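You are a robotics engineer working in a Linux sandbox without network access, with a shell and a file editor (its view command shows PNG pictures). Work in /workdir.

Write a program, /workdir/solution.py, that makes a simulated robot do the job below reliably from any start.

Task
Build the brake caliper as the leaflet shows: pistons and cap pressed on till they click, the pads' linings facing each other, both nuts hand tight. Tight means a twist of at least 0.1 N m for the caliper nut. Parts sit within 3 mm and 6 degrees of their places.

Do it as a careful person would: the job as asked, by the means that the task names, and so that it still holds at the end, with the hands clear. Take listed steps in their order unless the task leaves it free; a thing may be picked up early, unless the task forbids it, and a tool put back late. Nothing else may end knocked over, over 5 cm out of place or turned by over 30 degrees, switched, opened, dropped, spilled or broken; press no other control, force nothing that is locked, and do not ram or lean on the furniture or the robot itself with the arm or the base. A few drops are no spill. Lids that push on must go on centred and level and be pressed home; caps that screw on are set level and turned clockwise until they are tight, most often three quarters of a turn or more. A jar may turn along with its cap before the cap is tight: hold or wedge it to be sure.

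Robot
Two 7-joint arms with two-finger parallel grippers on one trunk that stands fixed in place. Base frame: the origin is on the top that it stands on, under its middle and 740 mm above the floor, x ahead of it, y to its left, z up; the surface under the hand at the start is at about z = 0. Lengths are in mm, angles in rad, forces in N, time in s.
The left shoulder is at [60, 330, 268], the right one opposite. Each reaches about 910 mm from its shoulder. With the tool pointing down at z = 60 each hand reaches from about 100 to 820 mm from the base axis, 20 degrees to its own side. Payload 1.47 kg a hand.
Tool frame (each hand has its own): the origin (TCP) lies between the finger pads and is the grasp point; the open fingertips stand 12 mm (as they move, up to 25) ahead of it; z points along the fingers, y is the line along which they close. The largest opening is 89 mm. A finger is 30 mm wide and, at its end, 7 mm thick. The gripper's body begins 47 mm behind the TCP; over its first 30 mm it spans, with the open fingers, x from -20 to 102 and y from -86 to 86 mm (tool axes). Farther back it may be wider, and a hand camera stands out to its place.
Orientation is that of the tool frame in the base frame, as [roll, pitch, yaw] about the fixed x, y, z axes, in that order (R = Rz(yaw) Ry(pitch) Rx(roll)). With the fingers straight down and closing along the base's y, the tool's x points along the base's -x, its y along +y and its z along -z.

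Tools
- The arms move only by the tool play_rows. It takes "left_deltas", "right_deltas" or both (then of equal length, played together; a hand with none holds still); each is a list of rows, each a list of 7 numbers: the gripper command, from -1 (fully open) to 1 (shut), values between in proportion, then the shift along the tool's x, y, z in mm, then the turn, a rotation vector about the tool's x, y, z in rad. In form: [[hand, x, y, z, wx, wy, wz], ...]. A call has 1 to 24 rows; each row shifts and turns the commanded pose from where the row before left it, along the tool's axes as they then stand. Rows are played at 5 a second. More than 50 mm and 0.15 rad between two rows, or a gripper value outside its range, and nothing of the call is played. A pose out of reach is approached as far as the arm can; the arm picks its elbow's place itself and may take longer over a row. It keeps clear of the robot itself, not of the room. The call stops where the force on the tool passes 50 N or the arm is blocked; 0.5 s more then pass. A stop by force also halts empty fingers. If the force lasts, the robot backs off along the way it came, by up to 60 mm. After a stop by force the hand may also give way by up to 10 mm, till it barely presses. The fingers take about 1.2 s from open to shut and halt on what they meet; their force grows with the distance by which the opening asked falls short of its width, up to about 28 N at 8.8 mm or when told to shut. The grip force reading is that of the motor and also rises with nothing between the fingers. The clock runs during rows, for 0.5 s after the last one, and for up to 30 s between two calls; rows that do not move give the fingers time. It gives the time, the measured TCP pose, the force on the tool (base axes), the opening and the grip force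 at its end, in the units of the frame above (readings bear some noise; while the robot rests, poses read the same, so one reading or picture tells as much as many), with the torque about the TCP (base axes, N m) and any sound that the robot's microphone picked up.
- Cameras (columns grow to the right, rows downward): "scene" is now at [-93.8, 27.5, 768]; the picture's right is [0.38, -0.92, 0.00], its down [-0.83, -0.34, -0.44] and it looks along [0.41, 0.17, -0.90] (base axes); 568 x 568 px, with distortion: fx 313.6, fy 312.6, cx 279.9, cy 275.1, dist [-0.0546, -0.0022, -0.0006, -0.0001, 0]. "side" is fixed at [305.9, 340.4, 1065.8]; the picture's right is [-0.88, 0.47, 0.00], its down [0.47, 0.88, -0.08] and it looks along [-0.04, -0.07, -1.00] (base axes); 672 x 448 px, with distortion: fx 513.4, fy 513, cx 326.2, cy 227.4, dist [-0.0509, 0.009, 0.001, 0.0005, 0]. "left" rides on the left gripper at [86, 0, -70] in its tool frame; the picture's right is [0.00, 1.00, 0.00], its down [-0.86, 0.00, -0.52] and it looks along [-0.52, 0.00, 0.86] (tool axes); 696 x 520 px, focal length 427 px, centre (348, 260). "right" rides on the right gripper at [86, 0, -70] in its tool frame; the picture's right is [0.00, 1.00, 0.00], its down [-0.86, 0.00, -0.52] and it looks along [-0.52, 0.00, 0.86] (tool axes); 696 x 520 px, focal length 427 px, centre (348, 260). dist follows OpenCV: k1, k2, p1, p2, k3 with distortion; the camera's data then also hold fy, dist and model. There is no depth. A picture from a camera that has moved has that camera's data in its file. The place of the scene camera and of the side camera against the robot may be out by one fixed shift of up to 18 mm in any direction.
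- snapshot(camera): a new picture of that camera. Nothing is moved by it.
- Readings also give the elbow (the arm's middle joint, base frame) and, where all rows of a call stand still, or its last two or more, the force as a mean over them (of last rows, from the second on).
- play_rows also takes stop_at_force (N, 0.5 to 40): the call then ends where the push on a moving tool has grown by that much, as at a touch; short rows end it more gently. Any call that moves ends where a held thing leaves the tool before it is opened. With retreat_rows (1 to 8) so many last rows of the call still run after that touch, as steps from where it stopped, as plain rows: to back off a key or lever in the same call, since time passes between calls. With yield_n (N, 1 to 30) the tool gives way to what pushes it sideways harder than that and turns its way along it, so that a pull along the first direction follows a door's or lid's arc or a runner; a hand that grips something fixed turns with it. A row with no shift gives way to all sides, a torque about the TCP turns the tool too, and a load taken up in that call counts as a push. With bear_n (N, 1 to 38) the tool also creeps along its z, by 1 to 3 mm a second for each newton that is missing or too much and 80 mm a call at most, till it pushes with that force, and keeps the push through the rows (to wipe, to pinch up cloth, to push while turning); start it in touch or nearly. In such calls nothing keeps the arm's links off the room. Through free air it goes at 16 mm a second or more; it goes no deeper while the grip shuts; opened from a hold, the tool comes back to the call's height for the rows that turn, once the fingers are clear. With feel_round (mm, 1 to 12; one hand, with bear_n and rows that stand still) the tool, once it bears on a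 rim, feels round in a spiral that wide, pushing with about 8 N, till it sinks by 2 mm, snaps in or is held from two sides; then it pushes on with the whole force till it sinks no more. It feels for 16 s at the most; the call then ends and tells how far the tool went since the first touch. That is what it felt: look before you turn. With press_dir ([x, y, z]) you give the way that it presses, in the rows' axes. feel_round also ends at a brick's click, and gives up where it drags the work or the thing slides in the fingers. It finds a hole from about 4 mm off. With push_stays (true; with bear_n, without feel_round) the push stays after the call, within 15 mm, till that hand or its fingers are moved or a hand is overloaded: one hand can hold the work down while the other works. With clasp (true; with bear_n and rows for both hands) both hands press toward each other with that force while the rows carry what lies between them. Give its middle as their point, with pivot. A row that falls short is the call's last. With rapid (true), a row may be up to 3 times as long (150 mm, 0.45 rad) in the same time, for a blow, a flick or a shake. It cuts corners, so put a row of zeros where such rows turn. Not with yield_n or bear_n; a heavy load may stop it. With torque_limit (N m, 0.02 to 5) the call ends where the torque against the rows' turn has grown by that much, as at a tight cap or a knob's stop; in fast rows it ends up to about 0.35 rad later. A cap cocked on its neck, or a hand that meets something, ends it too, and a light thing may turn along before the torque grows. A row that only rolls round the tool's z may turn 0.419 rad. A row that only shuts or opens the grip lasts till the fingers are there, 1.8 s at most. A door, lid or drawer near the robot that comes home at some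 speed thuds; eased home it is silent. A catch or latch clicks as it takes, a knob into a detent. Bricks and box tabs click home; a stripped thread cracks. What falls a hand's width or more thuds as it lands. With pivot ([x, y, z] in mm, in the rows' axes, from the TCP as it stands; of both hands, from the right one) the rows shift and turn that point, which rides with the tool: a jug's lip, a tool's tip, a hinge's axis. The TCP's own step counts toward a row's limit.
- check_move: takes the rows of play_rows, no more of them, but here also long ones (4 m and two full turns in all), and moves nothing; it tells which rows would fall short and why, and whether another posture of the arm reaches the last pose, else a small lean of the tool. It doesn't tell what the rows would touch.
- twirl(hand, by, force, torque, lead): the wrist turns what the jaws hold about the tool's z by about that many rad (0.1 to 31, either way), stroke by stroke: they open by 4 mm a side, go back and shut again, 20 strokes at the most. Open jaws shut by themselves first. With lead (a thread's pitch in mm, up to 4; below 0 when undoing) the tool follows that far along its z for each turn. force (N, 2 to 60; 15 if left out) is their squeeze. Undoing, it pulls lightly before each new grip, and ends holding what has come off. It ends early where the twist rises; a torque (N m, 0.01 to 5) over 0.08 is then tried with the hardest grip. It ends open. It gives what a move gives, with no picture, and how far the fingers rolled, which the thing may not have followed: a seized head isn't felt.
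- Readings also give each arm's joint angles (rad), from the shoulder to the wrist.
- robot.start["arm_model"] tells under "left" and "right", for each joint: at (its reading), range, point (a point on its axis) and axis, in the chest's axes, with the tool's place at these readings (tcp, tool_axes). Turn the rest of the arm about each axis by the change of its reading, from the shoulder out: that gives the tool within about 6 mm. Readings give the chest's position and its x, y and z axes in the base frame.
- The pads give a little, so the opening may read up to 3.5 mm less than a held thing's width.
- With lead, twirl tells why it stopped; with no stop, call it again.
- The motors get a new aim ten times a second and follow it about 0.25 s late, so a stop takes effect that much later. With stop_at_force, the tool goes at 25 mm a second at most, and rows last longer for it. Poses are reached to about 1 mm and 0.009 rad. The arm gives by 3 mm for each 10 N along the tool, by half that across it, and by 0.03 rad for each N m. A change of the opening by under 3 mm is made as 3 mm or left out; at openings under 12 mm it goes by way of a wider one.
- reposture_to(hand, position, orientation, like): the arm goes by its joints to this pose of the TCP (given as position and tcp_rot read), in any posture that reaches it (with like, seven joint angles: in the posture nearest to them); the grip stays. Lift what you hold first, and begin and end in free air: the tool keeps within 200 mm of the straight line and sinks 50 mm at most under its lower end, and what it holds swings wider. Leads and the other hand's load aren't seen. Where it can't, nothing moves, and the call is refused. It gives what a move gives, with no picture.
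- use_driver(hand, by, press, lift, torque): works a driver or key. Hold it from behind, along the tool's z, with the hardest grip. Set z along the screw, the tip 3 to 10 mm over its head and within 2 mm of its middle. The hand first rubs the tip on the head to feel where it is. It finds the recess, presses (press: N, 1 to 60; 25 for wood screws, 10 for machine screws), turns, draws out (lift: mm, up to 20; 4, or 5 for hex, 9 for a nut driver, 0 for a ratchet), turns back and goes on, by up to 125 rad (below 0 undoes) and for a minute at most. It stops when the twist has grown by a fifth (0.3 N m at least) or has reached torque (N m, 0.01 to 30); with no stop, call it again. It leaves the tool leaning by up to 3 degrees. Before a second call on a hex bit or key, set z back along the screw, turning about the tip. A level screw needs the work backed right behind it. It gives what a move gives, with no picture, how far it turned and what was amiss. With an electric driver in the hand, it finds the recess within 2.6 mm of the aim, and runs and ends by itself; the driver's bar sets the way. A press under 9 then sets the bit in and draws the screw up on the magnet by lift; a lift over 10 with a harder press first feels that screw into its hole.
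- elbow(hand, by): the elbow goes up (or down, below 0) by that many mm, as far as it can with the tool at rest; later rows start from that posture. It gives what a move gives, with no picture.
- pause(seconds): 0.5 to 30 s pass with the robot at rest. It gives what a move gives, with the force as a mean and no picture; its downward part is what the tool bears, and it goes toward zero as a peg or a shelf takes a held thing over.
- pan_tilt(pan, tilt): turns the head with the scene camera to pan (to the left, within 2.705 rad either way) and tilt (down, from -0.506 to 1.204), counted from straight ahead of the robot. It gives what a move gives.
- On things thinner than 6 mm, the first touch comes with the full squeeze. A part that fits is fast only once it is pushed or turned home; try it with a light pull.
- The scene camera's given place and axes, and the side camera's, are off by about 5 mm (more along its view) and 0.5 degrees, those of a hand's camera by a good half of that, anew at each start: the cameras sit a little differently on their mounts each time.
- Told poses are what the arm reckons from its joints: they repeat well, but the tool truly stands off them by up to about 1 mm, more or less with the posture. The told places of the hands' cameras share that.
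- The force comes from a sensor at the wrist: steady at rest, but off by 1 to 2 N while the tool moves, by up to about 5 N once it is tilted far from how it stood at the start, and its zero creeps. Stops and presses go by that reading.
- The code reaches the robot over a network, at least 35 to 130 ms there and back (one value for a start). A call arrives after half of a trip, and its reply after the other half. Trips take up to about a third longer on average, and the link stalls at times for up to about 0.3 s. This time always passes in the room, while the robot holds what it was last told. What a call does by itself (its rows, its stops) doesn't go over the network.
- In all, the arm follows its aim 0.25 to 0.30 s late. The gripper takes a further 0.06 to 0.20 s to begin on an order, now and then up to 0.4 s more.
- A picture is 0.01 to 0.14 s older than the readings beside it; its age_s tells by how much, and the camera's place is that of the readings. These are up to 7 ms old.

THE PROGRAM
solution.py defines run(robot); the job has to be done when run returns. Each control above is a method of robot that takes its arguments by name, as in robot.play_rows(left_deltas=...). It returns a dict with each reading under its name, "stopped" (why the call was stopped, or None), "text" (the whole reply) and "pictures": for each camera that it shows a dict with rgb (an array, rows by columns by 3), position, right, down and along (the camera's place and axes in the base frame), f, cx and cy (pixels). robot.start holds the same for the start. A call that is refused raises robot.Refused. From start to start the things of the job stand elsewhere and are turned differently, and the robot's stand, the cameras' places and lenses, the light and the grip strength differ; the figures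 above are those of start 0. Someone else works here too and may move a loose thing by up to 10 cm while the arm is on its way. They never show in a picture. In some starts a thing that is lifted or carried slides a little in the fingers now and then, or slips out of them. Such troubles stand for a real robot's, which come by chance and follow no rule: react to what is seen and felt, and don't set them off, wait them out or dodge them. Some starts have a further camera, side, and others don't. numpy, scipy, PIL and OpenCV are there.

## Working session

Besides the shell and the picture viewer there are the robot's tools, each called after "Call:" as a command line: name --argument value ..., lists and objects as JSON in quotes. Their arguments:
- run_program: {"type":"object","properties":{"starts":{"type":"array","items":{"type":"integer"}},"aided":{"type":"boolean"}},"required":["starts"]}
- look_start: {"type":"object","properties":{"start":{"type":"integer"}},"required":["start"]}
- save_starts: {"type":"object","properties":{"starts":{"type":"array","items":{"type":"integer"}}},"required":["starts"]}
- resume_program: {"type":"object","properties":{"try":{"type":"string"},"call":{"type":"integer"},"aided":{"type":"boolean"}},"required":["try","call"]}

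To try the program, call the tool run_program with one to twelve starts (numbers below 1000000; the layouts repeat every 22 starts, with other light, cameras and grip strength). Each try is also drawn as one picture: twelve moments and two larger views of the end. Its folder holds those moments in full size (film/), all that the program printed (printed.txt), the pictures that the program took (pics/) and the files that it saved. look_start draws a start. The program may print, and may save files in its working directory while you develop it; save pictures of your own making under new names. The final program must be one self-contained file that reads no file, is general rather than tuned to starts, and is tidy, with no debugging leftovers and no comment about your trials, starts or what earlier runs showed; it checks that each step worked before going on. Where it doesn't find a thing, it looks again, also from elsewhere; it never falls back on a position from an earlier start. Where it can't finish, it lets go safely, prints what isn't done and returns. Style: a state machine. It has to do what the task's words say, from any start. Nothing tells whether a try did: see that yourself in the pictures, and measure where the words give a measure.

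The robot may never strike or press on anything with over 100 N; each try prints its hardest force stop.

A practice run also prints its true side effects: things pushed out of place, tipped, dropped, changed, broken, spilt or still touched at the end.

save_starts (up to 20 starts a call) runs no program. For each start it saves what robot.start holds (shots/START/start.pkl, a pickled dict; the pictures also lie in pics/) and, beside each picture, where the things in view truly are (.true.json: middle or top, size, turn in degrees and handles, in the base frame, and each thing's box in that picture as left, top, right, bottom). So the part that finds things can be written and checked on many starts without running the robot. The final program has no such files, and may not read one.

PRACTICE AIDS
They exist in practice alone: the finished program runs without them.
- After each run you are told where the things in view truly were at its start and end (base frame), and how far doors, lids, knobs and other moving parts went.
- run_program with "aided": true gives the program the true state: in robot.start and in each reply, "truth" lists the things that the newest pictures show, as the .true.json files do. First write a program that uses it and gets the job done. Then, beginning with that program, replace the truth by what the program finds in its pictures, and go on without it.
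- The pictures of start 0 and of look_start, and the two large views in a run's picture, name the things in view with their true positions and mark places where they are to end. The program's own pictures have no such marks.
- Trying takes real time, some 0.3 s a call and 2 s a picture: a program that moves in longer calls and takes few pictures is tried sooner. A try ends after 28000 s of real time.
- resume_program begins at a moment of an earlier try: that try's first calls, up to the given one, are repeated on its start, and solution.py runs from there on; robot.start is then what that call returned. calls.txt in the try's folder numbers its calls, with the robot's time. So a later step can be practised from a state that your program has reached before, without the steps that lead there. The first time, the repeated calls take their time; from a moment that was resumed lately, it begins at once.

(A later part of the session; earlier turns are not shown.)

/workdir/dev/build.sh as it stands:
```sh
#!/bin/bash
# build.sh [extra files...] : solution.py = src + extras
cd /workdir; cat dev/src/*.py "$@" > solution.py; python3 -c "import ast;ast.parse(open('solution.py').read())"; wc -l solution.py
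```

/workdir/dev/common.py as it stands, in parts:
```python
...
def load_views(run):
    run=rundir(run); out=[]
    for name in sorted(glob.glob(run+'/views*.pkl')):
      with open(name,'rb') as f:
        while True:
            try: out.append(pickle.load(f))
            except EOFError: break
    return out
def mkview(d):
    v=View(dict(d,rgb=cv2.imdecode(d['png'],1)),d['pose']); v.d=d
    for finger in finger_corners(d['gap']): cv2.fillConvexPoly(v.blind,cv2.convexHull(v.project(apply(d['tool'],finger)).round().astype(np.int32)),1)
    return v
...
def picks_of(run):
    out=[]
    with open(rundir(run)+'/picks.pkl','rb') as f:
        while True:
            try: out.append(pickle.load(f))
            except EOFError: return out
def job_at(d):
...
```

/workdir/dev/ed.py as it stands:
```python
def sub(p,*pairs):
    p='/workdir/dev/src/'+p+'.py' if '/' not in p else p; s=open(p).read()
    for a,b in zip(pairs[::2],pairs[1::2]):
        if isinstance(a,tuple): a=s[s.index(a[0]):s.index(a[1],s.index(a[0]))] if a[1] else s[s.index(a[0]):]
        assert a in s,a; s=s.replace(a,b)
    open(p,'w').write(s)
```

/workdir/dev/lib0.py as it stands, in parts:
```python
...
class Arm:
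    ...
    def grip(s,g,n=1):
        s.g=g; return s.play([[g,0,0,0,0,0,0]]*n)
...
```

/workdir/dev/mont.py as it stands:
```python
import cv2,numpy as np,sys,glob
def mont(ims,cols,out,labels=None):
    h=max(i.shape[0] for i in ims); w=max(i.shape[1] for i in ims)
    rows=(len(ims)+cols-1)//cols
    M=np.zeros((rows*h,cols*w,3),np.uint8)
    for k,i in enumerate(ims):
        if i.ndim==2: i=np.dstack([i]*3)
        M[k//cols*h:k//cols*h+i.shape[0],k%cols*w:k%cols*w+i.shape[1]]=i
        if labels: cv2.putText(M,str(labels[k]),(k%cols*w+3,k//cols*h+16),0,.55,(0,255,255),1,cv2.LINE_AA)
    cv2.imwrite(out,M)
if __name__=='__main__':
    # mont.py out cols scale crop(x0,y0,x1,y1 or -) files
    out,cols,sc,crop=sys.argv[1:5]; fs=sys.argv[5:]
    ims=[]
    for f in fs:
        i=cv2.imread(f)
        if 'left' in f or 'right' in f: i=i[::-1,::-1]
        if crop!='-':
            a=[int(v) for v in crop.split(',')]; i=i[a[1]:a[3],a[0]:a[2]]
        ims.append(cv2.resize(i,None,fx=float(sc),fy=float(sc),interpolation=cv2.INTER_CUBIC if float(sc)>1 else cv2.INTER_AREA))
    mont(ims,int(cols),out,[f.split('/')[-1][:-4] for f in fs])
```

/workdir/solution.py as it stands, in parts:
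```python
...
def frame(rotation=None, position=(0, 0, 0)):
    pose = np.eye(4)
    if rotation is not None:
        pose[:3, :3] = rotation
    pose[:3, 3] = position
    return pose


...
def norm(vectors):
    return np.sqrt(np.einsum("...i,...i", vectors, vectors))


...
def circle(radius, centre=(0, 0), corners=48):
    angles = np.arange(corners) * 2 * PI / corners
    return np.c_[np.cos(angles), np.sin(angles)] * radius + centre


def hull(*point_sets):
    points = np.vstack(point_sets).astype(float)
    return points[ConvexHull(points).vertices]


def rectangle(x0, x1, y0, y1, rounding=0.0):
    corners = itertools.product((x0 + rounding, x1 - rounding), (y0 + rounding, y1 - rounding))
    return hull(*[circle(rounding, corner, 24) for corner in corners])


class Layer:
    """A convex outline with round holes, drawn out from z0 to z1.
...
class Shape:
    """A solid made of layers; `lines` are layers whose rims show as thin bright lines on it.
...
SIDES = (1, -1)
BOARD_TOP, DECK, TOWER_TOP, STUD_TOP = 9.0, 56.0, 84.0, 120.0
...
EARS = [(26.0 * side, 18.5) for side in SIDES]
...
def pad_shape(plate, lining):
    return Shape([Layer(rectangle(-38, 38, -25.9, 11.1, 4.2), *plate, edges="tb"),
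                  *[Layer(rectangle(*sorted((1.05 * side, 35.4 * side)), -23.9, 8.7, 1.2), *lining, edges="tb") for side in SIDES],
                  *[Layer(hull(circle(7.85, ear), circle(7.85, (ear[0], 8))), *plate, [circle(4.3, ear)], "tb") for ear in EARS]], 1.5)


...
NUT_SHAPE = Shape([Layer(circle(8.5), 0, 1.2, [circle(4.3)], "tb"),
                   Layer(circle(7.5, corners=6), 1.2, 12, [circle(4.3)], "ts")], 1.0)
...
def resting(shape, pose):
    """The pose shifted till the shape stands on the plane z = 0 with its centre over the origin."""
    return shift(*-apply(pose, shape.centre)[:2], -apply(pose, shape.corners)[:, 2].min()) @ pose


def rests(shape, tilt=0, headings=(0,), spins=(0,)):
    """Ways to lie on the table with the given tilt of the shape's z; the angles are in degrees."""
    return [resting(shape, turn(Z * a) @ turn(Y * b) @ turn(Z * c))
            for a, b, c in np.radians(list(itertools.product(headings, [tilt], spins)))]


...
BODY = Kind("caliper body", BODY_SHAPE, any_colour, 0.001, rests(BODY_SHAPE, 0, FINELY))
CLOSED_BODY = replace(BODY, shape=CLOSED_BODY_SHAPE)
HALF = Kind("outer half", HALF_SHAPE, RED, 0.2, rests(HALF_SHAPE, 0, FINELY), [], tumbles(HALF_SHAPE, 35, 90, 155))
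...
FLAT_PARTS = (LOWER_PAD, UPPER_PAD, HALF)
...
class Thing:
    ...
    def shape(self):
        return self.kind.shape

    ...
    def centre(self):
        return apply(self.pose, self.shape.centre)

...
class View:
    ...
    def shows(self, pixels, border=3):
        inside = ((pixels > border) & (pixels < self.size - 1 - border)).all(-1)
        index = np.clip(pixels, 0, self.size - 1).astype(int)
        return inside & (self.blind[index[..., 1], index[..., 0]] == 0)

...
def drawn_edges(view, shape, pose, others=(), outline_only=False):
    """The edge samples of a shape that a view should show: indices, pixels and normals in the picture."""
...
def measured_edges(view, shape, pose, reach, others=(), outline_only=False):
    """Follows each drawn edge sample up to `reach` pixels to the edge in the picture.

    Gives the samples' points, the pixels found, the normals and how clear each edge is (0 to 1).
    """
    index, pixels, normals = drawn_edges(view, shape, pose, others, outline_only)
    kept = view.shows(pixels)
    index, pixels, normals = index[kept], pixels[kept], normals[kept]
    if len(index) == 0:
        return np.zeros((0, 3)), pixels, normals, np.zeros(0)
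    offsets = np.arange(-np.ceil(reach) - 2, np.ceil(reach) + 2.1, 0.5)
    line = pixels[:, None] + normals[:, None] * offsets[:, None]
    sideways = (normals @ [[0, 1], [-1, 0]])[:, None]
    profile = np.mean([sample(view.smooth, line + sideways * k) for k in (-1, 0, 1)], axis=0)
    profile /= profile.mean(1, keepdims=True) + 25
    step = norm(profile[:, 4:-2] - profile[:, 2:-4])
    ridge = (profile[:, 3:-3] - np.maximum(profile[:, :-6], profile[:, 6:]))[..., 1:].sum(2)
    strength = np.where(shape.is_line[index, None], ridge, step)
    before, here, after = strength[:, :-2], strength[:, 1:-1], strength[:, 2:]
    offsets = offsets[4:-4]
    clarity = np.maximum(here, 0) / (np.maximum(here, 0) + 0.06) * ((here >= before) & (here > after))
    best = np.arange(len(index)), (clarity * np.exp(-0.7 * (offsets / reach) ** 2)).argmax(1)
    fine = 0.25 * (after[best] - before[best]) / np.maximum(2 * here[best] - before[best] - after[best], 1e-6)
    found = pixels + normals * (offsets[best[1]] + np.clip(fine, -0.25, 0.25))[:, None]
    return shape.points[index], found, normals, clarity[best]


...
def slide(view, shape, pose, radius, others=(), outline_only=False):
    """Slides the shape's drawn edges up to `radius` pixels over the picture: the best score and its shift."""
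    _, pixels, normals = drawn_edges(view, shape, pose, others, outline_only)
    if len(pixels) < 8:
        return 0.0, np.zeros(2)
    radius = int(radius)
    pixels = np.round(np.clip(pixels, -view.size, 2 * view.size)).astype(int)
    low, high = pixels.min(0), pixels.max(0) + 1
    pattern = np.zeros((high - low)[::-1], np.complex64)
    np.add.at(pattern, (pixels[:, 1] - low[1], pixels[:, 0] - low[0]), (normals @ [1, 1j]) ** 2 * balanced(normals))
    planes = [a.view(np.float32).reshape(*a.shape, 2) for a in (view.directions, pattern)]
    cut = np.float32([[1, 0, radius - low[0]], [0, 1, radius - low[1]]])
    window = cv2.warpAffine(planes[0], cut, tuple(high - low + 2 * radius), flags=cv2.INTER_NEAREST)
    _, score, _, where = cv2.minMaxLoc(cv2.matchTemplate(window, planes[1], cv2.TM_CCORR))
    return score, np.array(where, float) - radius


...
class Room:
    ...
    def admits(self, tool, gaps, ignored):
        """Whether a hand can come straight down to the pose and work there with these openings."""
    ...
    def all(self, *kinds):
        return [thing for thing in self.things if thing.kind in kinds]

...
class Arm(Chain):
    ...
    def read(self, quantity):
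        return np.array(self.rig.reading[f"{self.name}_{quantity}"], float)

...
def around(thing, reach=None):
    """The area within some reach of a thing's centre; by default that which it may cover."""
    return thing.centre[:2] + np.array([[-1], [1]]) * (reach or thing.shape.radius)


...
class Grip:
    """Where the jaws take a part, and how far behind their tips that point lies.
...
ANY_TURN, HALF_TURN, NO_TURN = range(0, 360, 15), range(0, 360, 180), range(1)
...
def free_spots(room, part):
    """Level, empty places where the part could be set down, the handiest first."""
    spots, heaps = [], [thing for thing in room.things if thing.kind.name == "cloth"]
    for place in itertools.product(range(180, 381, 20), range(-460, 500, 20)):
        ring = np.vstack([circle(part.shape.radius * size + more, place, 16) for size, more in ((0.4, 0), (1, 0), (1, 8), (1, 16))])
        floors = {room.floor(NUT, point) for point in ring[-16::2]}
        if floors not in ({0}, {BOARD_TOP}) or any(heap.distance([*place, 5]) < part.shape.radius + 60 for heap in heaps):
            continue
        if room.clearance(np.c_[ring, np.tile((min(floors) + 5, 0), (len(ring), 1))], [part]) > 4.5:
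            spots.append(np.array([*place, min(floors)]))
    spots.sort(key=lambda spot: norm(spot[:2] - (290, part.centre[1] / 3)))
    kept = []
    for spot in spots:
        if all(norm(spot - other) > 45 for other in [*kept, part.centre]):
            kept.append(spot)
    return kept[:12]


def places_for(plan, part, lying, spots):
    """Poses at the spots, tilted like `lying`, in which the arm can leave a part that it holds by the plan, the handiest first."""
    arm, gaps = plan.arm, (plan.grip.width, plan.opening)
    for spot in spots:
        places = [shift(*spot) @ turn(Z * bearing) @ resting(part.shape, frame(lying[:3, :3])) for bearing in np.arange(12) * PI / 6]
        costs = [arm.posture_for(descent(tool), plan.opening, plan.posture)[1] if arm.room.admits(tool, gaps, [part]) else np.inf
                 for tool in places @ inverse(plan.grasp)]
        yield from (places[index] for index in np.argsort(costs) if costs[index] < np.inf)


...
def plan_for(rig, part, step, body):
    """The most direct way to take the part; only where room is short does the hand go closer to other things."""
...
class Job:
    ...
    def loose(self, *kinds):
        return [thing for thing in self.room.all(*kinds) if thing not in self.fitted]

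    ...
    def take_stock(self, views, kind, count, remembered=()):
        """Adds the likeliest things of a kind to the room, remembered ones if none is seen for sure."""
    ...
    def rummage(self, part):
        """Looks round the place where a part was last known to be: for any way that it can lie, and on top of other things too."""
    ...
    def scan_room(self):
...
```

Call:
run_program --starts '[400,402,405,407,414,416,418]' --aided true

```text
start 400: the program ran to its end; ended at 321 s after 177 calls; force stops 0; side effects: none; picture: runs/045_start400/film.png
truly, at the start (base frame, mm): caliper body middle [166.0, -104.0, 60.0], turned 55.0 degrees; brake pad middle [271.0, 190.0, 23.0], turned -90.0 degrees; brake pad middle [271.0, 80.0, 23.0], turned 90.0 degrees; outer caliper half middle [261.0, -404.0, 28.0], turned -90.0 degrees; brake piston middle [175.0, 210.0, 20.0], turned -90.0 degrees; caliper nut middle [309.0, -237.0, 10.0], turned 37.0 degrees; brake piston middle [175.0, 147.0, 20.0], turned -90.0 degrees; caliper nut middle [182.0, -431.0, 8.0], turned 177.0 degrees; bleed nipple cap middle [323.0, -352.0, 7.0], turned -42.0 degrees; brake caliper leaflet middle [497.0, -18.0, 133.0], turned -80.0 degrees; orange t-shirt middle [467.0, -348.0, 44.0], its own corners (two of the hem, then the upper outer ends) [[373.0, -356.0, 4.0], [477.0, -329.0, 2.0], [386.0, -477.0, 12.0], [398.0, -288.0, 1.0]], the middle of its top edge [577.0, -380.0, 5.0], 12% lying open; brake pad board middle [225.0, 135.0, 12.0], turned -90.0 degrees; caliper parts board middle [215.0, -320.0, 9.0], turned -87.0 degrees
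truly, at the end (base frame, mm): caliper body middle [166.0, -104.0, 60.0], turned 55.0 degrees; pad pin middle [175.0, 90.0, 32.0], turned -90.0 degrees; brake pad middle [271.0, 190.0, 23.0], turned -90.0 degrees; pad pin middle [175.0, 50.0, 32.0], turned -90.0 degrees; brake pad middle [271.0, 80.0, 23.0], turned 90.0 degrees; outer caliper half middle [165.0, -105.0, 102.0], turned 55.0 degrees; brake piston middle [175.0, 210.0, 20.0], turned -90.0 degrees; caliper nut middle [309.0, -237.0, 10.0], turned 36.0 degrees; brake piston middle [175.0, 147.0, 20.0], turned -90.0 degrees; caliper nut middle [182.0, -431.0, 8.0], turned 177.0 degrees; bleed nipple cap middle [323.0, -352.0, 7.0], turned -42.0 degrees; orange t-shirt middle [467.0, -348.0, 44.0], its own corners (two of the hem, then the upper outer ends) [[373.0, -356.0, 4.0], [477.0, -329.0, 2.0], [386.0, -477.0, 12.0], [398.0, -288.0, 1.0]], the middle of its top edge [577.0, -380.0, 5.0], 12% lying open; caliper parts board middle [215.0, -320.0, 9.0], turned -87.0 degrees
Setback: FORCED
The caliper is built.

start 402: the program ran to its end; ended at 298 s after 171 calls; force stops 0; side effects: none; picture: runs/045_start402/film.png
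truly, at the start (base frame, mm): caliper body middle [244.0, 223.0, 60.0], turned -5.0 degrees; pad pin middle [175.0, 390.0, 32.0], turned -90.0 degrees; brake pad middle [271.0, 490.0, 23.0], turned -90.0 degrees; pad pin middle [175.0, 350.0, 32.0], turned -90.0 degrees; brake pad middle [271.0, 380.0, 23.0], turned 90.0 degrees; outer caliper half middle [187.0, -80.0, 31.0], turned 57.0 degrees; brake piston middle [175.0, 510.0, 20.0], turned -90.0 degrees; caliper nut middle [137.0, 2.0, 15.0], turned -54.0 degrees; brake piston middle [175.0, 447.0, 20.0], turned -90.0 degrees; caliper nut middle [147.0, -42.0, 15.0], turned -117.0 degrees; bleed nipple cap middle [191.0, 27.0, 16.0], turned -150.0 degrees; orange t-shirt middle [467.0, -48.0, 44.0], its own corners (two of the hem, then the upper outer ends) [[373.0, -56.0, 4.0], [477.0, -29.0, 2.0], [386.0, -177.0, 12.0], [398.0, 12.0, 1.0]], the middle of its top edge [577.0, -80.0, 5.0], 12% lying open; caliper parts board middle [224.0, -28.0, 9.0], turned -89.0 degrees; brake caliper leaflet middle [488.0, 348.0, 133.0], turned -91.0 degrees
truly, at the end (base frame, mm): caliper body middle [244.0, 223.0, 60.0], turned -5.0 degrees; pad pin middle [175.0, 390.0, 32.0], turned -90.0 degrees; brake pad middle [271.0, 490.0, 23.0], turned -90.0 degrees; pad pin middle [175.0, 350.0, 32.0], turned -90.0 degrees; brake pad middle [271.0, 380.0, 23.0], turned 90.0 degrees; outer caliper half middle [244.0, 223.0, 102.0], turned 175.0 degrees; brake piston middle [175.0, 510.0, 20.0], turned -90.0 degrees; caliper nut middle [136.0, 2.0, 15.0], turned -54.0 degrees; brake piston middle [175.0, 447.0, 20.0], turned -90.0 degrees; caliper nut middle [146.0, -42.0, 15.0], turned -117.0 degrees; bleed nipple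 cap middle [190.0, 28.0, 16.0], turned -150.0 degrees; orange t-shirt middle [467.0, -48.0, 44.0], its own corners (two of the hem, then the upper outer ends) [[373.0, -56.0, 4.0], [477.0, -29.0, 2.0], [386.0, -177.0, 12.0], [398.0, 12.0, 1.0]], the middle of its top edge [577.0, -80.0, 5.0], 12% lying open
Setback: FORCED
The caliper is built.

start 405: the program ran to its end; ended at 308 s after 172 calls; force stops 0; side effects: none; picture: runs/045_start405/film.png
truly, at the start (base frame, mm): caliper body middle [212.0, 12.0, 60.0], turned 175.0 degrees; brake pad middle [321.0, 340.0, 23.0], turned -90.0 degrees; brake pad middle [321.0, 230.0, 23.0], turned 90.0 degrees; outer caliper half middle [304.0, -275.0, 25.0], turned 145.0 degrees; brake piston middle [225.0, 360.0, 20.0], turned -90.0 degrees; caliper nut middle [243.0, -274.0, 8.0], turned 83.0 degrees; brake piston middle [258.0, 278.0, 20.0], turned 90.0 degrees; caliper nut middle [206.0, -153.0, 15.0], turned 133.0 degrees; bleed nipple cap middle [177.0, -251.0, 7.0], turned 49.0 degrees; brake caliper leaflet middle [535.0, 135.0, 133.0], turned -88.0 degrees; orange t-shirt middle [517.0, -198.0, 44.0], its own corners (two of the hem, then the upper outer ends) [[423.0, -206.0, 4.0], [527.0, -179.0, 2.0], [436.0, -327.0, 12.0], [448.0, -138.0, 1.0]], the middle of its top edge [627.0, -230.0, 5.0], 12% lying open; brake pad board middle [275.0, 285.0, 12.0], turned -90.0 degrees; caliper parts board middle [285.0, -165.0, 9.0], turned -89.0 degrees
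truly, at the end (base frame, mm): caliper body middle [212.0, 11.0, 60.0], turned 176.0 degrees; brake pad middle [321.0, 340.0, 23.0], turned -90.0 degrees; brake pad middle [321.0, 230.0, 23.0], turned 90.0 degrees; outer caliper half middle [213.0, 11.0, 102.0], turned 175.0 degrees; brake piston middle [225.0, 360.0, 20.0], turned -90.0 degrees; caliper nut middle [243.0, -274.0, 8.0], turned 83.0 degrees; brake piston middle [258.0, 278.0, 20.0], turned 90.0 degrees; caliper nut middle [206.0, -153.0, 15.0], turned 133.0 degrees; bleed nipple cap middle [177.0, -251.0, 7.0], turned 49.0 degrees; orange t-shirt middle [517.0, -198.0, 44.0], its own corners (two of the hem, then the upper outer ends) [[423.0, -206.0, 4.0], [527.0, -179.0, 2.0], [436.0, -327.0, 12.0], [448.0, -138.0, 1.0]], the middle of its top edge [627.0, -230.0, 5.0], 12% lying open; caliper parts board middle [285.0, -165.0, 9.0], turned -89.0 degrees
Setback: FORCED
The caliper is built.

start 407: the program ran to its end; ended at 308 s after 170 calls; force stops 0; side effects: none; picture: runs/045_start407/film.png
truly, at the start (base frame, mm): caliper body middle [240.0, 203.0, 60.0], turned -73.0 degrees; pad pin middle [175.0, 390.0, 32.0], turned -90.0 degrees; brake pad middle [271.0, 490.0, 23.0], turned -90.0 degrees; pad pin middle [175.0, 350.0, 32.0], turned -90.0 degrees; brake pad middle [271.0, 380.0, 23.0], turned 90.0 degrees; outer caliper half middle [227.0, 39.0, 34.0], turned -16.0 degrees; brake piston middle [175.0, 510.0, 20.0], turned -90.0 degrees; caliper nut middle [144.0, -119.0, 10.0], turned 141.0 degrees; brake piston middle [175.0, 447.0, 20.0], turned -90.0 degrees; caliper nut middle [125.0, -61.0, 6.0], turned -99.0 degrees; bleed nipple cap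 middle [235.0, -58.0, 16.0], turned -135.0 degrees; orange t-shirt middle [467.0, -48.0, 44.0], its own corners (two of the hem, then the upper outer ends) [[373.0, -56.0, 4.0], [477.0, -29.0, 2.0], [386.0, -177.0, 12.0], [398.0, 12.0, 1.0]], the middle of its top edge [577.0, -80.0, 5.0], 12% lying open; brake caliper leaflet middle [460.0, 278.0, 133.0], turned -84.0 degrees; caliper parts board middle [225.0, -15.0, 9.0], turned -90.0 degrees; brake pad board middle [225.0, 435.0, 12.0], turned -90.0 degrees
truly, at the end (base frame, mm): caliper body middle [240.0, 203.0, 60.0], turned -73.0 degrees; pad pin middle [175.0, 390.0, 32.0], turned -90.0 degrees; brake pad middle [271.0, 490.0, 23.0], turned -90.0 degrees; pad pin middle [175.0, 350.0, 32.0], turned -90.0 degrees; brake pad middle [271.0, 380.0, 23.0], turned 90.0 degrees; outer caliper half middle [240.0, 204.0, 102.0], turned -73.0 degrees; brake piston middle [175.0, 510.0, 20.0], turned -90.0 degrees; caliper nut middle [144.0, -119.0, 10.0], turned 141.0 degrees; brake piston middle [175.0, 447.0, 20.0], turned -90.0 degrees; caliper nut middle [125.0, -61.0, 6.0], turned -99.0 degrees; bleed nipple cap middle [235.0, -58.0, 16.0], turned -135.0 degrees; orange t-shirt middle [467.0, -48.0, 44.0], its own corners (two of the hem, then the upper outer ends) [[373.0, -56.0, 4.0], [477.0, -29.0, 2.0], [386.0, -177.0, 12.0], [398.0, 12.0, 1.0]], the middle of its top edge [577.0, -80.0, 5.0], 12% lying open
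Setback: FORCED
The caliper is built.

start 414: the program ran to its end; ended at 300 s after 157 calls; force stops 0; side effects: none; picture: runs/045_start414/film.png
truly, at the start (base frame, mm): caliper body middle [222.0, 13.0, 60.0], turned -170.0 degrees; pad pin middle [175.0, 190.0, 32.0], turned -90.0 degrees; brake pad middle [271.0, 290.0, 23.0], turned -90.0 degrees; pad pin middle [175.0, 150.0, 32.0], turned -90.0 degrees; brake pad middle [271.0, 180.0, 23.0], turned 90.0 degrees; outer caliper half middle [276.0, -261.0, 33.0], turned 158.0 degrees; brake piston middle [175.0, 310.0, 20.0], turned -90.0 degrees; caliper nut middle [168.0, -303.0, 15.0], turned 58.0 degrees; brake piston middle [175.0, 247.0, 20.0], turned -90.0 degrees; caliper nut middle [117.0, -174.0, 8.0], turned 72.0 degrees; bleed nipple cap middle [133.0, -205.0, 16.0], turned 98.0 degrees; brake caliper leaflet middle [485.0, 114.0, 133.0], turned -78.0 degrees; brake pad board middle [225.0, 235.0, 12.0], turned -90.0 degrees; orange t-shirt middle [467.0, -248.0, 44.0], its own corners (two of the hem, then the upper outer ends) [[373.0, -256.0, 4.0], [477.0, -229.0, 2.0], [386.0, -377.0, 12.0], [398.0, -188.0, 1.0]], the middle of its top edge [577.0, -280.0, 5.0], 12% lying open
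truly, at the end (base frame, mm): caliper body middle [222.0, 13.0, 60.0], turned -170.0 degrees; pad pin middle [175.0, 190.0, 32.0], turned -90.0 degrees; brake pad middle [271.0, 290.0, 23.0], turned -90.0 degrees; pad pin middle [175.0, 150.0, 32.0], turned -90.0 degrees; brake pad middle [271.0, 180.0, 23.0], turned 90.0 degrees; outer caliper half middle [222.0, 13.0, 102.0], turned -170.0 degrees; brake piston middle [175.0, 310.0, 20.0], turned -90.0 degrees; caliper nut middle [168.0, -303.0, 15.0], turned 58.0 degrees; brake piston middle [175.0, 247.0, 20.0], turned -90.0 degrees; caliper nut middle [117.0, -174.0, 8.0], turned 72.0 degrees; bleed nipple cap middle [133.0, -205.0, 16.0], turned 98.0 degrees; orange t-shirt middle [467.0, -248.0, 44.0], its own corners (two of the hem, then the upper outer ends) [[373.0, -256.0, 4.0], [477.0, -229.0, 2.0], [386.0, -377.0, 12.0], [398.0, -188.0, 1.0]], the middle of its top edge [577.0, -280.0, 5.0], 12% lying open; caliper parts board middle [218.0, -209.0, 9.0], turned -90.0 degrees
Setback: FORCED
The caliper is built.

start 416: the program ran to its end; ended at 314 s after 172 calls; force stops 0; side effects: none; picture: runs/045_start416/film.png
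truly, at the start (base frame, mm): caliper body middle [176.0, 15.0, 60.0], turned -86.0 degrees; brake pad middle [271.0, 290.0, 23.0], turned -90.0 degrees; brake pad middle [271.0, 180.0, 23.0], turned 90.0 degrees; outer caliper half middle [259.0, -280.0, 34.0], turned -155.0 degrees; brake piston middle [175.0, 310.0, 20.0], turned -90.0 degrees; caliper nut middle [153.0, -226.0, 15.0], turned 2.0 degrees; brake piston middle [144.0, 228.0, 20.0], turned 24.0 degrees; caliper nut middle [179.0, -135.0, 15.0], turned -18.0 degrees; bleed nipple cap middle [161.0, -178.0, 16.0], turned -41.0 degrees; brake caliper leaflet middle [483.0, 75.0, 133.0], turned -87.0 degrees; orange t-shirt middle [467.0, -248.0, 44.0], its own corners (two of the hem, then the upper outer ends) [[373.0, -256.0, 4.0], [477.0, -229.0, 2.0], [386.0, -377.0, 12.0], [398.0, -188.0, 1.0]], the middle of its top edge [577.0, -280.0, 5.0], 12% lying open; brake pad board middle [225.0, 235.0, 12.0], turned -90.0 degrees
truly, at the end (base frame, mm): caliper body middle [176.0, 15.0, 60.0], turned -86.0 degrees; pad pin middle [175.0, 190.0, 32.0], turned -90.0 degrees; brake pad middle [271.0, 290.0, 23.0], turned -90.0 degrees; pad pin middle [175.0, 150.0, 32.0], turned -90.0 degrees; brake pad middle [271.0, 180.0, 23.0], turned 90.0 degrees; outer caliper half middle [176.0, 15.0, 102.0], turned 93.0 degrees; brake piston middle [175.0, 310.0, 20.0], turned -90.0 degrees; caliper nut middle [153.0, -226.0, 15.0], turned 2.0 degrees; brake piston middle [144.0, 228.0, 20.0], turned 24.0 degrees; caliper nut middle [179.0, -135.0, 15.0], turned -18.0 degrees; bleed nipple cap middle [161.0, -178.0, 16.0], turned -41.0 degrees; orange t-shirt middle [467.0, -248.0, 44.0], its own corners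 (two of the hem, then the upper outer ends) [[373.0, -256.0, 4.0], [477.0, -229.0, 2.0], [386.0, -377.0, 12.0], [398.0, -188.0, 1.0]], the middle of its top edge [577.0, -280.0, 5.0], 12% lying open; caliper parts board middle [239.0, -232.0, 9.0], turned -99.0 degrees
Setback: FORCED
The caliper is built.

start 418: the program ran to its end; ended at 299 s after 162 calls; force stops 0; side effects: none; picture: runs/045_start418/film.png
truly, at the start (base frame, mm): caliper body middle [264.0, 190.0, 60.0], turned 180.0 degrees; pad pin middle [172.0, 382.0, 32.0], turned -95.0 degrees; brake pad middle [276.0, 474.0, 23.0], turned -95.0 degrees; pad pin middle [169.0, 342.0, 32.0], turned -95.0 degrees; brake pad middle [267.0, 364.0, 23.0], turned 85.0 degrees; outer caliper half middle [206.0, 65.0, 30.0], turned 12.0 degrees; brake piston middle [182.0, 502.0, 20.0], turned -95.0 degrees; caliper nut middle [168.0, -97.0, 15.0], turned 120.0 degrees; brake piston middle [177.0, 439.0, 20.0], turned -95.0 degrees; caliper nut middle [139.0, -24.0, 8.0], turned 58.0 degrees; bleed nipple cap middle [222.0, -85.0, 16.0], turned 9.0 degrees; orange t-shirt middle [467.0, -48.0, 44.0], its own corners (two of the hem, then the upper outer ends) [[373.0, -56.0, 4.0], [477.0, -29.0, 2.0], [386.0, -177.0, 12.0], [398.0, 12.0, 1.0]], the middle of its top edge [577.0, -80.0, 5.0], 12% lying open; brake caliper leaflet middle [503.0, 331.0, 133.0], turned -95.0 degrees; caliper parts board middle [242.0, -28.0, 9.0], turned -107.0 degrees; brake pad board middle [226.0, 423.0, 12.0], turned -95.0 degrees
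truly, at the end (base frame, mm): caliper body middle [264.0, 190.0, 60.0], turned 180.0 degrees; pad pin middle [172.0, 382.0, 32.0], turned -95.0 degrees; brake pad middle [276.0, 474.0, 23.0], turned -95.0 degrees; pad pin middle [169.0, 342.0, 32.0], turned -95.0 degrees; brake pad middle [267.0, 364.0, 23.0], turned 85.0 degrees; outer caliper half middle [264.0, 190.0, 102.0], turned 0.0 degrees; brake piston middle [182.0, 502.0, 20.0], turned -95.0 degrees; caliper nut middle [169.0, -98.0, 15.0], turned 120.0 degrees; brake piston middle [177.0, 439.0, 20.0], turned -95.0 degrees; caliper nut middle [139.0, -24.0, 8.0], turned 58.0 degrees; bleed nipple cap middle [222.0, -85.0, 16.0], turned 9.0 degrees; orange t-shirt middle [467.0, -48.0, 44.0], its own corners (two of the hem, then the upper outer ends) [[373.0, -56.0, 4.0], [477.0, -29.0, 2.0], [386.0, -177.0, 12.0], [398.0, 12.0, 1.0]], the middle of its top edge [577.0, -80.0, 5.0], 12% lying open
Setback: FORCED
The caliper is built.
```

```bash
cd /workdir/dev; python3 - <<'E'
s=open('src/a_geom.py').read()
if not s.startswith('"""'):
    s='''"""Builds the brake caliper in the leaflet's order: pistons, pins, pads, outer half, nuts, cap.

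The parts are found by fitting their edges to the hand cameras' pictures. `Job` is the state machine:

    scan_room > survey > inspect_body > choose > inspect > pick > insert > press or screw > check > choose ... > finish

A part that lies awkwardly goes by hand_over or set_down and is inspected anew. A setback leads by recover to scan_room.
Lengths are in mm, forces in N, angles in rad unless said otherwise; poses are 4 x 4 matrices.
"""
'''+s
    open('src/a_geom.py','w').write(s)
E
./build.sh; cd ..; python3 - <<'E'
import ast,re,collections
s=open('solution.py').read(); t=ast.parse(s)
words=collections.Counter(re.findall(r'[A-Za-z_]\w*',s))
names=set()
for n in ast.walk(t):
    if isinstance(n,(ast.FunctionDef,ast.ClassDef)): names.add(n.name)
    if isinstance(n,ast.Name) and isinstance(n.ctx,ast.Store): names.add(n.id)
    if isinstance(n,ast.Attribute) and isinstance(n.ctx,ast.Store): names.add(n.attr)
    if isinstance(n,ast.alias): names.add(n.asname or n.name)
print('once:',[n for n in names if words[n]<2])
for f in ast.walk(t):
    if isinstance(f,ast.FunctionDef):
        st={n.id for n in ast.walk(f) if isinstance(n,ast.Name) and isinstance(n.ctx,ast.Store)}|{a.arg for a in f.args.args}
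        ld={n.id for n in ast.walk(f) if isinstance(n,ast.Name) and isinstance(n.ctx,ast.Load)}
        u=st-ld-{'_','self'}
        if u: print('unused',f.name,u)
L=[len(l) for l in s.split('\n')]; print(max(L),sum(x>130 for x in L),sum(x>120 for x in L))
E
grep -n "print(\|open(\|truth\|pickle\|import " solution.py; grep -n "# " solution.py | grep -v -- "-----" | cut -c1-170; grep -n -i "trial\|earlier\|practice\|start [0-9]" solution.py | cut -c1-140
```

```text
2146 solution.py
once: []
unused likeness {'index'}
142 12 46
10:import itertools
11:from copy import copy
12:from dataclasses import dataclass, field, replace
14:import cv2
15:import numpy as np
16:from scipy.spatial import ConvexHull
17:from scipy.spatial.transform import Rotation
1765:        print("Setback:", reason)
2140:                print("Setback:", mishap)
2142:        print("Not done: " + ", ".join(undone) if undone else "The caliper is built.")
372:# These parts have much the same outline either way up; a mark on their top (1) or bottom (-1) tells which it is.
591:GIVE = 0.15  # mm that the tool gives sideways for each newton
1217:            # A lying piston mirrors the table, so its outline is faint; the streaks along its side make up for that.
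1333:            thing.score = 0.0  # It is only an empty bore.
1343:            # The rim of an empty bore looks like a piston's, but it has no mouth.
1423:# These grips serve to move a part that lies awkwardly, not to seat it.
1701:            part.pose = spun(part.shape, part.pose, part.pose[:3, 0])  # It goes in either end first.
1797:    # ---- looking
1876:    # ---- handling
1904:    # ---- states
2053:        # A piston would sink on till the fingertips strike the body, so it is not pushed; it drops the last bit.
1286:    """The things without those that take the place of an earlier one."""
```

```bash
cd /workdir/dev; (timeout 570 python3 mock.py 7 2>&1 | tail -n 2 | cut -c1-200) & (FAULT=once timeout 570 python3 mock.py 12 2>&1 | tail -n 3 | cut -c1-400); wait
```

```text
7 93s calls 464 L20 R0 R10 R10 R0 R0 R0 L20 L20 L0 | The caliper is built. x1
12 227s calls 1073 R0 R0 R0 R10 L10 L10 R0 L0 L0 L0 R8 R8 R0f R0f R30~ R0~ R0 L10 L10 | Setback: blocked x7 | The caliper is built. x1
```

```bash
cd /workdir/dev; awk 'length>128 {print FILENAME": "$0}' src/*.py | sed 's/^src\///'
```

```text
b_shapes.py:                   *[Layer(rectangle(*sorted((1.05 * side, 35.4 * side)), -23.9, 8.7, 1.2), *lining, edges="tb") for side in SIDES],
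b_shapes.py:                   *[Layer(hull(circle(7.85, ear), circle(7.85, (ear[0], 8))), *plate, [circle(4.3, ear)], "tb") for ear in EARS]], 1.5)
b_shapes.py:                       Layer(circle(16), 10, 21.4, [circle(12.4)], "s"), Layer(circle(15.6), 21.4, 22, [circle(12.4)], "t")], 1.5)
b_shapes.py:            rests(NUT_SHAPE, 37, COARSELY, (0, 30)) + rests(NUT_SHAPE, 98, COARSELY, (0, 30)), rests(NUT_SHAPE, 180, range(0, 60, 15)))
g_arm.py:             return [posture for a, b in zip(path, path[1:]) for posture in np.linspace(a, b, int(self.effort(a, b) / longest) + 2)[1:]]
h_find.py:     """The leaflet's pose within `spans` (x, y, turn) of a rough one: where the views are brighter inside its rim than outside."""
h_find.py:     grid = itertools.product(*(np.arange(-span, span + stride / 2, stride) for span, stride in zip(spans, step * np.array([1, 1.5, 0.005]))))
j_plan.py: PAD_MAKESHIFTS = [Grip((0, -7.4, 4.4), 37, 3.6, HALF_TURN, NO_TURN), Grip((0, -7.4, 4.4), 76, 3.6, range(90, 360, 180), NO_TURN)]
j_plan.py:         ring = np.vstack([circle(part.shape.radius * size + more, place, 16) for size, more in ((0.4, 0), (1, 0), (1, 8), (1, 16))])
j_plan.py:     """Poses at the spots, tilted like `lying`, in which the arm can leave a part that it holds by the plan, the handiest first."""
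j_plan.py:         places = [shift(*spot) @ turn(Z * bearing) @ resting(part.shape, frame(lying[:3, :3])) for bearing in np.arange(12) * PI / 6]
j_plan.py:         costs = [arm.posture_for(descent(tool), plan.opening, plan.posture)[1] if arm.room.admits(tool, gaps, [part]) else np.inf
k_job.py:         return thing.score - sum(dud.score for dud in self.duds if dud.kind is thing.kind and norm(dud.centre - thing.centre) < 8)
k_job.py:         """Looks round the place where a part was last known to be: for any way that it can lie, and on top of other things too."""
k_job.py:         tops = [(thing, thing.centre[2] + 4) for thing in known if thing.kind in (BODY, HALF) or thing in self.loose(*FLAT_PARTS)]
k_job.py:         perches = [(around(thing), top) for thing, top in [*tops, (self.body, TOWER_TOP + 2)] if norm((thing.centre - part.centre)[:2]) < 170]
k_job.py:         tilts = [list(ways) for _, ways in itertools.groupby(kind.upright + kind.fallen + kind.tumbled, lambda way: round(way[2, 2], 2))]
k_job.py:         bodies = self.take_stock(views, CLOSED_BODY if any(part.kind is HALF for part in self.fitted) else BODY, 1, before.all(BODY))
```

```bash
cd /workdir/dev; python3 - <<'E'
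from ed import sub
sub('b_shapes','''    return Shape([Layer(rectangle(-38, 38, -25.9, 11.1, 4.2), *plate, edges="tb"),
                  *[Layer(rectangle(*sorted((1.05 * side, 35.4 * side)), -23.9, 8.7, 1.2), *lining, edges="tb") for side in SIDES],
                  *[Layer(hull(circle(7.85, ear), circle(7.85, (ear[0], 8))), *plate, [circle(4.3, ear)], "tb") for ear in EARS]], 1.5)
''','''    blocks = [Layer(rectangle(*sorted((1.05 * side, 35.4 * side)), -23.9, 8.7, 1.2), *lining, edges="tb") for side in SIDES]
    ears = [Layer(hull(circle(7.85, ear), circle(7.85, (ear[0], 8))), *plate, [circle(4.3, ear)], "tb") for ear in EARS]
    return Shape([Layer(rectangle(-38, 38, -25.9, 11.1, 4.2), *plate, edges="tb"), *blocks, *ears], 1.5)
''','''[circle(12.4)], "s"), Layer(circle(15.6)''','''[circle(12.4)], "s"),
                      Layer(circle(15.6)''','''COARSELY, (0, 30)), rests(NUT_SHAPE, 180''','''COARSELY, (0, 30)),
           rests(NUT_SHAPE, 180''')
sub('c_vision','''    index, pixels, normals = drawn_edges(view, shape, pose, others, outline_only)
    kept = view.shows(pixels)
    if kept.sum() < 8:''','''    _, pixels, normals = drawn_edges(view, shape, pose, others, outline_only)
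    kept = view.shows(pixels)
    if kept.sum() < 8:''')
sub('g_arm','''            return [posture for a, b in zip(path, path[1:]) for posture in np.linspace''','''            return [posture for a, b in zip(path, path[1:])
                    for posture in np.linspace''')
sub('h_find','''of a rough one: where the views are brighter inside its rim than outside.''','''of a rough one: it is brighter inside its rim than outside.''',
'''    grid = itertools.product(*(np.arange(-span, span + stride / 2, stride) for span, stride in zip(spans, step * np.array([1, 1.5, 0.005]))))
''','''    strides = step * np.array([1, 1.5, 0.005])
    grid = itertools.product(*(np.arange(-span, span + stride / 2, stride) for span, stride in zip(spans, strides)))
''')
sub('j_plan','''3.6, HALF_TURN, NO_TURN), Grip((0, -7.4, 4.4), 76''','''3.6, HALF_TURN, NO_TURN),
                  Grip((0, -7.4, 4.4), 76''',
'''        ring = np.vstack([circle(part.shape.radius * size + more, place, 16) for size, more in ((0.4, 0), (1, 0), (1, 8), (1, 16))])
''','''        ring = np.vstack([circle(radius, place, 16) for radius in (0.4 * size, size, size + 8, size + 16)])
''','''    spots, heaps = [], [thing''','''    spots, size, heaps = [], part.shape.radius, [thing''','''< part.shape.radius + 60 for heap''','''< size + 60 for heap''',
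'''in which the arm can leave a part that it holds by the plan, the handiest first.''','''in which the arm can leave a part held by the plan, the handiest first.''',
'''    arm, gaps = plan.arm, (plan.grip.width, plan.opening)
''','''    arm, gaps, lying = plan.arm, (plan.grip.width, plan.opening), resting(part.shape, frame(lying[:3, :3]))
''','''@ resting(part.shape, frame(lying[:3, :3])) for bearing''','''@ lying for bearing''',
'''plan.posture)[1] if arm.room.admits(tool, gaps, [part]) else np.inf
                 for tool''','''plan.posture)[1]
                 if arm.room.admits(tool, gaps, [part]) else np.inf for tool''')
sub('k_job','''        return thing.score - sum(dud.score for dud in self.duds if dud.kind is thing.kind and norm(dud.centre - thing.centre) < 8)
''','''        duds = [dud for dud in self.duds if dud.kind is thing.kind and norm(dud.centre - thing.centre) < 8]
        return thing.score - sum(dud.score for dud in duds)
''','''where a part was last known to be: for any way that it can lie, and on top of other things too.''','''where a part was last seen: for any way that it can lie, and on top of other things too.''',
'''        tops = [(thing, thing.centre[2] + 4) for thing in known if thing.kind in (BODY, HALF) or thing in self.loose(*FLAT_PARTS)]
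        perches = [(around(thing), top) for thing, top in [*tops, (self.body, TOWER_TOP + 2)] if norm((thing.centre - part.centre)[:2]) < 170]
        tilts = [list(ways) for _, ways in itertools.groupby(kind.upright + kind.fallen + kind.tumbled, lambda way: round(way[2, 2], 2))]
''','''        broad = [thing for thing in known if thing.kind in (BODY, HALF) or thing in self.loose(*FLAT_PARTS)]
        tops = [(thing, thing.centre[2] + 4) for thing in broad] + [(self.body, TOWER_TOP + 2)]
        perches = [(around(thing), top) for thing, top in tops if norm((thing.centre - part.centre)[:2]) < 170]
        all_ways = kind.upright + kind.fallen + kind.tumbled
        tilts = [list(ways) for _, ways in itertools.groupby(all_ways, lambda way: round(way[2, 2], 2))]
''','''        bodies = self.take_stock(views, CLOSED_BODY if any(part.kind is HALF for part in self.fitted) else BODY, 1, before.all(BODY))
''','''        is_closed = any(part.kind is HALF for part in self.fitted)
        bodies = self.take_stock(views, CLOSED_BODY if is_closed else BODY, 1, before.all(BODY))
''')
E
cat > t.py <<'E'
from common import *
import time
job=job_at(picks_of((42,434))[-1]); job.room.things=job.known
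p=plan_for(job.rig,job.part,job.step,job.body); print(p.relay.layover[:3,3])
V=load_views((43,434)); ids=[i for i,d in enumerate(V) if d['t']<=1161.6][-2:]
job=job_at(picks_of((43,434))[-1]); job.room.things.remove(job.part); job.views_of=lambda *a:[mkview(V[i]) for i in ids]
job.rummage(job.part); t=job.room.things[-1]; print(t.centre,t.score)
E
(python3 t.py) & (timeout 570 python3 mock.py 16 2>&1 | tail -n 2 | cut -c1-200); wait; ./build.sh; cp ../solution.py solution_046.py; rm -rf src_046; cp -r src src_046
```

```text
[ 280.   -179.78    0.  ]
[169.83 361.37  11.51] 0.6008256059779699
16 115s calls 509 L0 L10 L20 L20 L0 L0 L11 L0 L10~ R0~ R0 R0 | The caliper is built. x1
2155 solution.py
```

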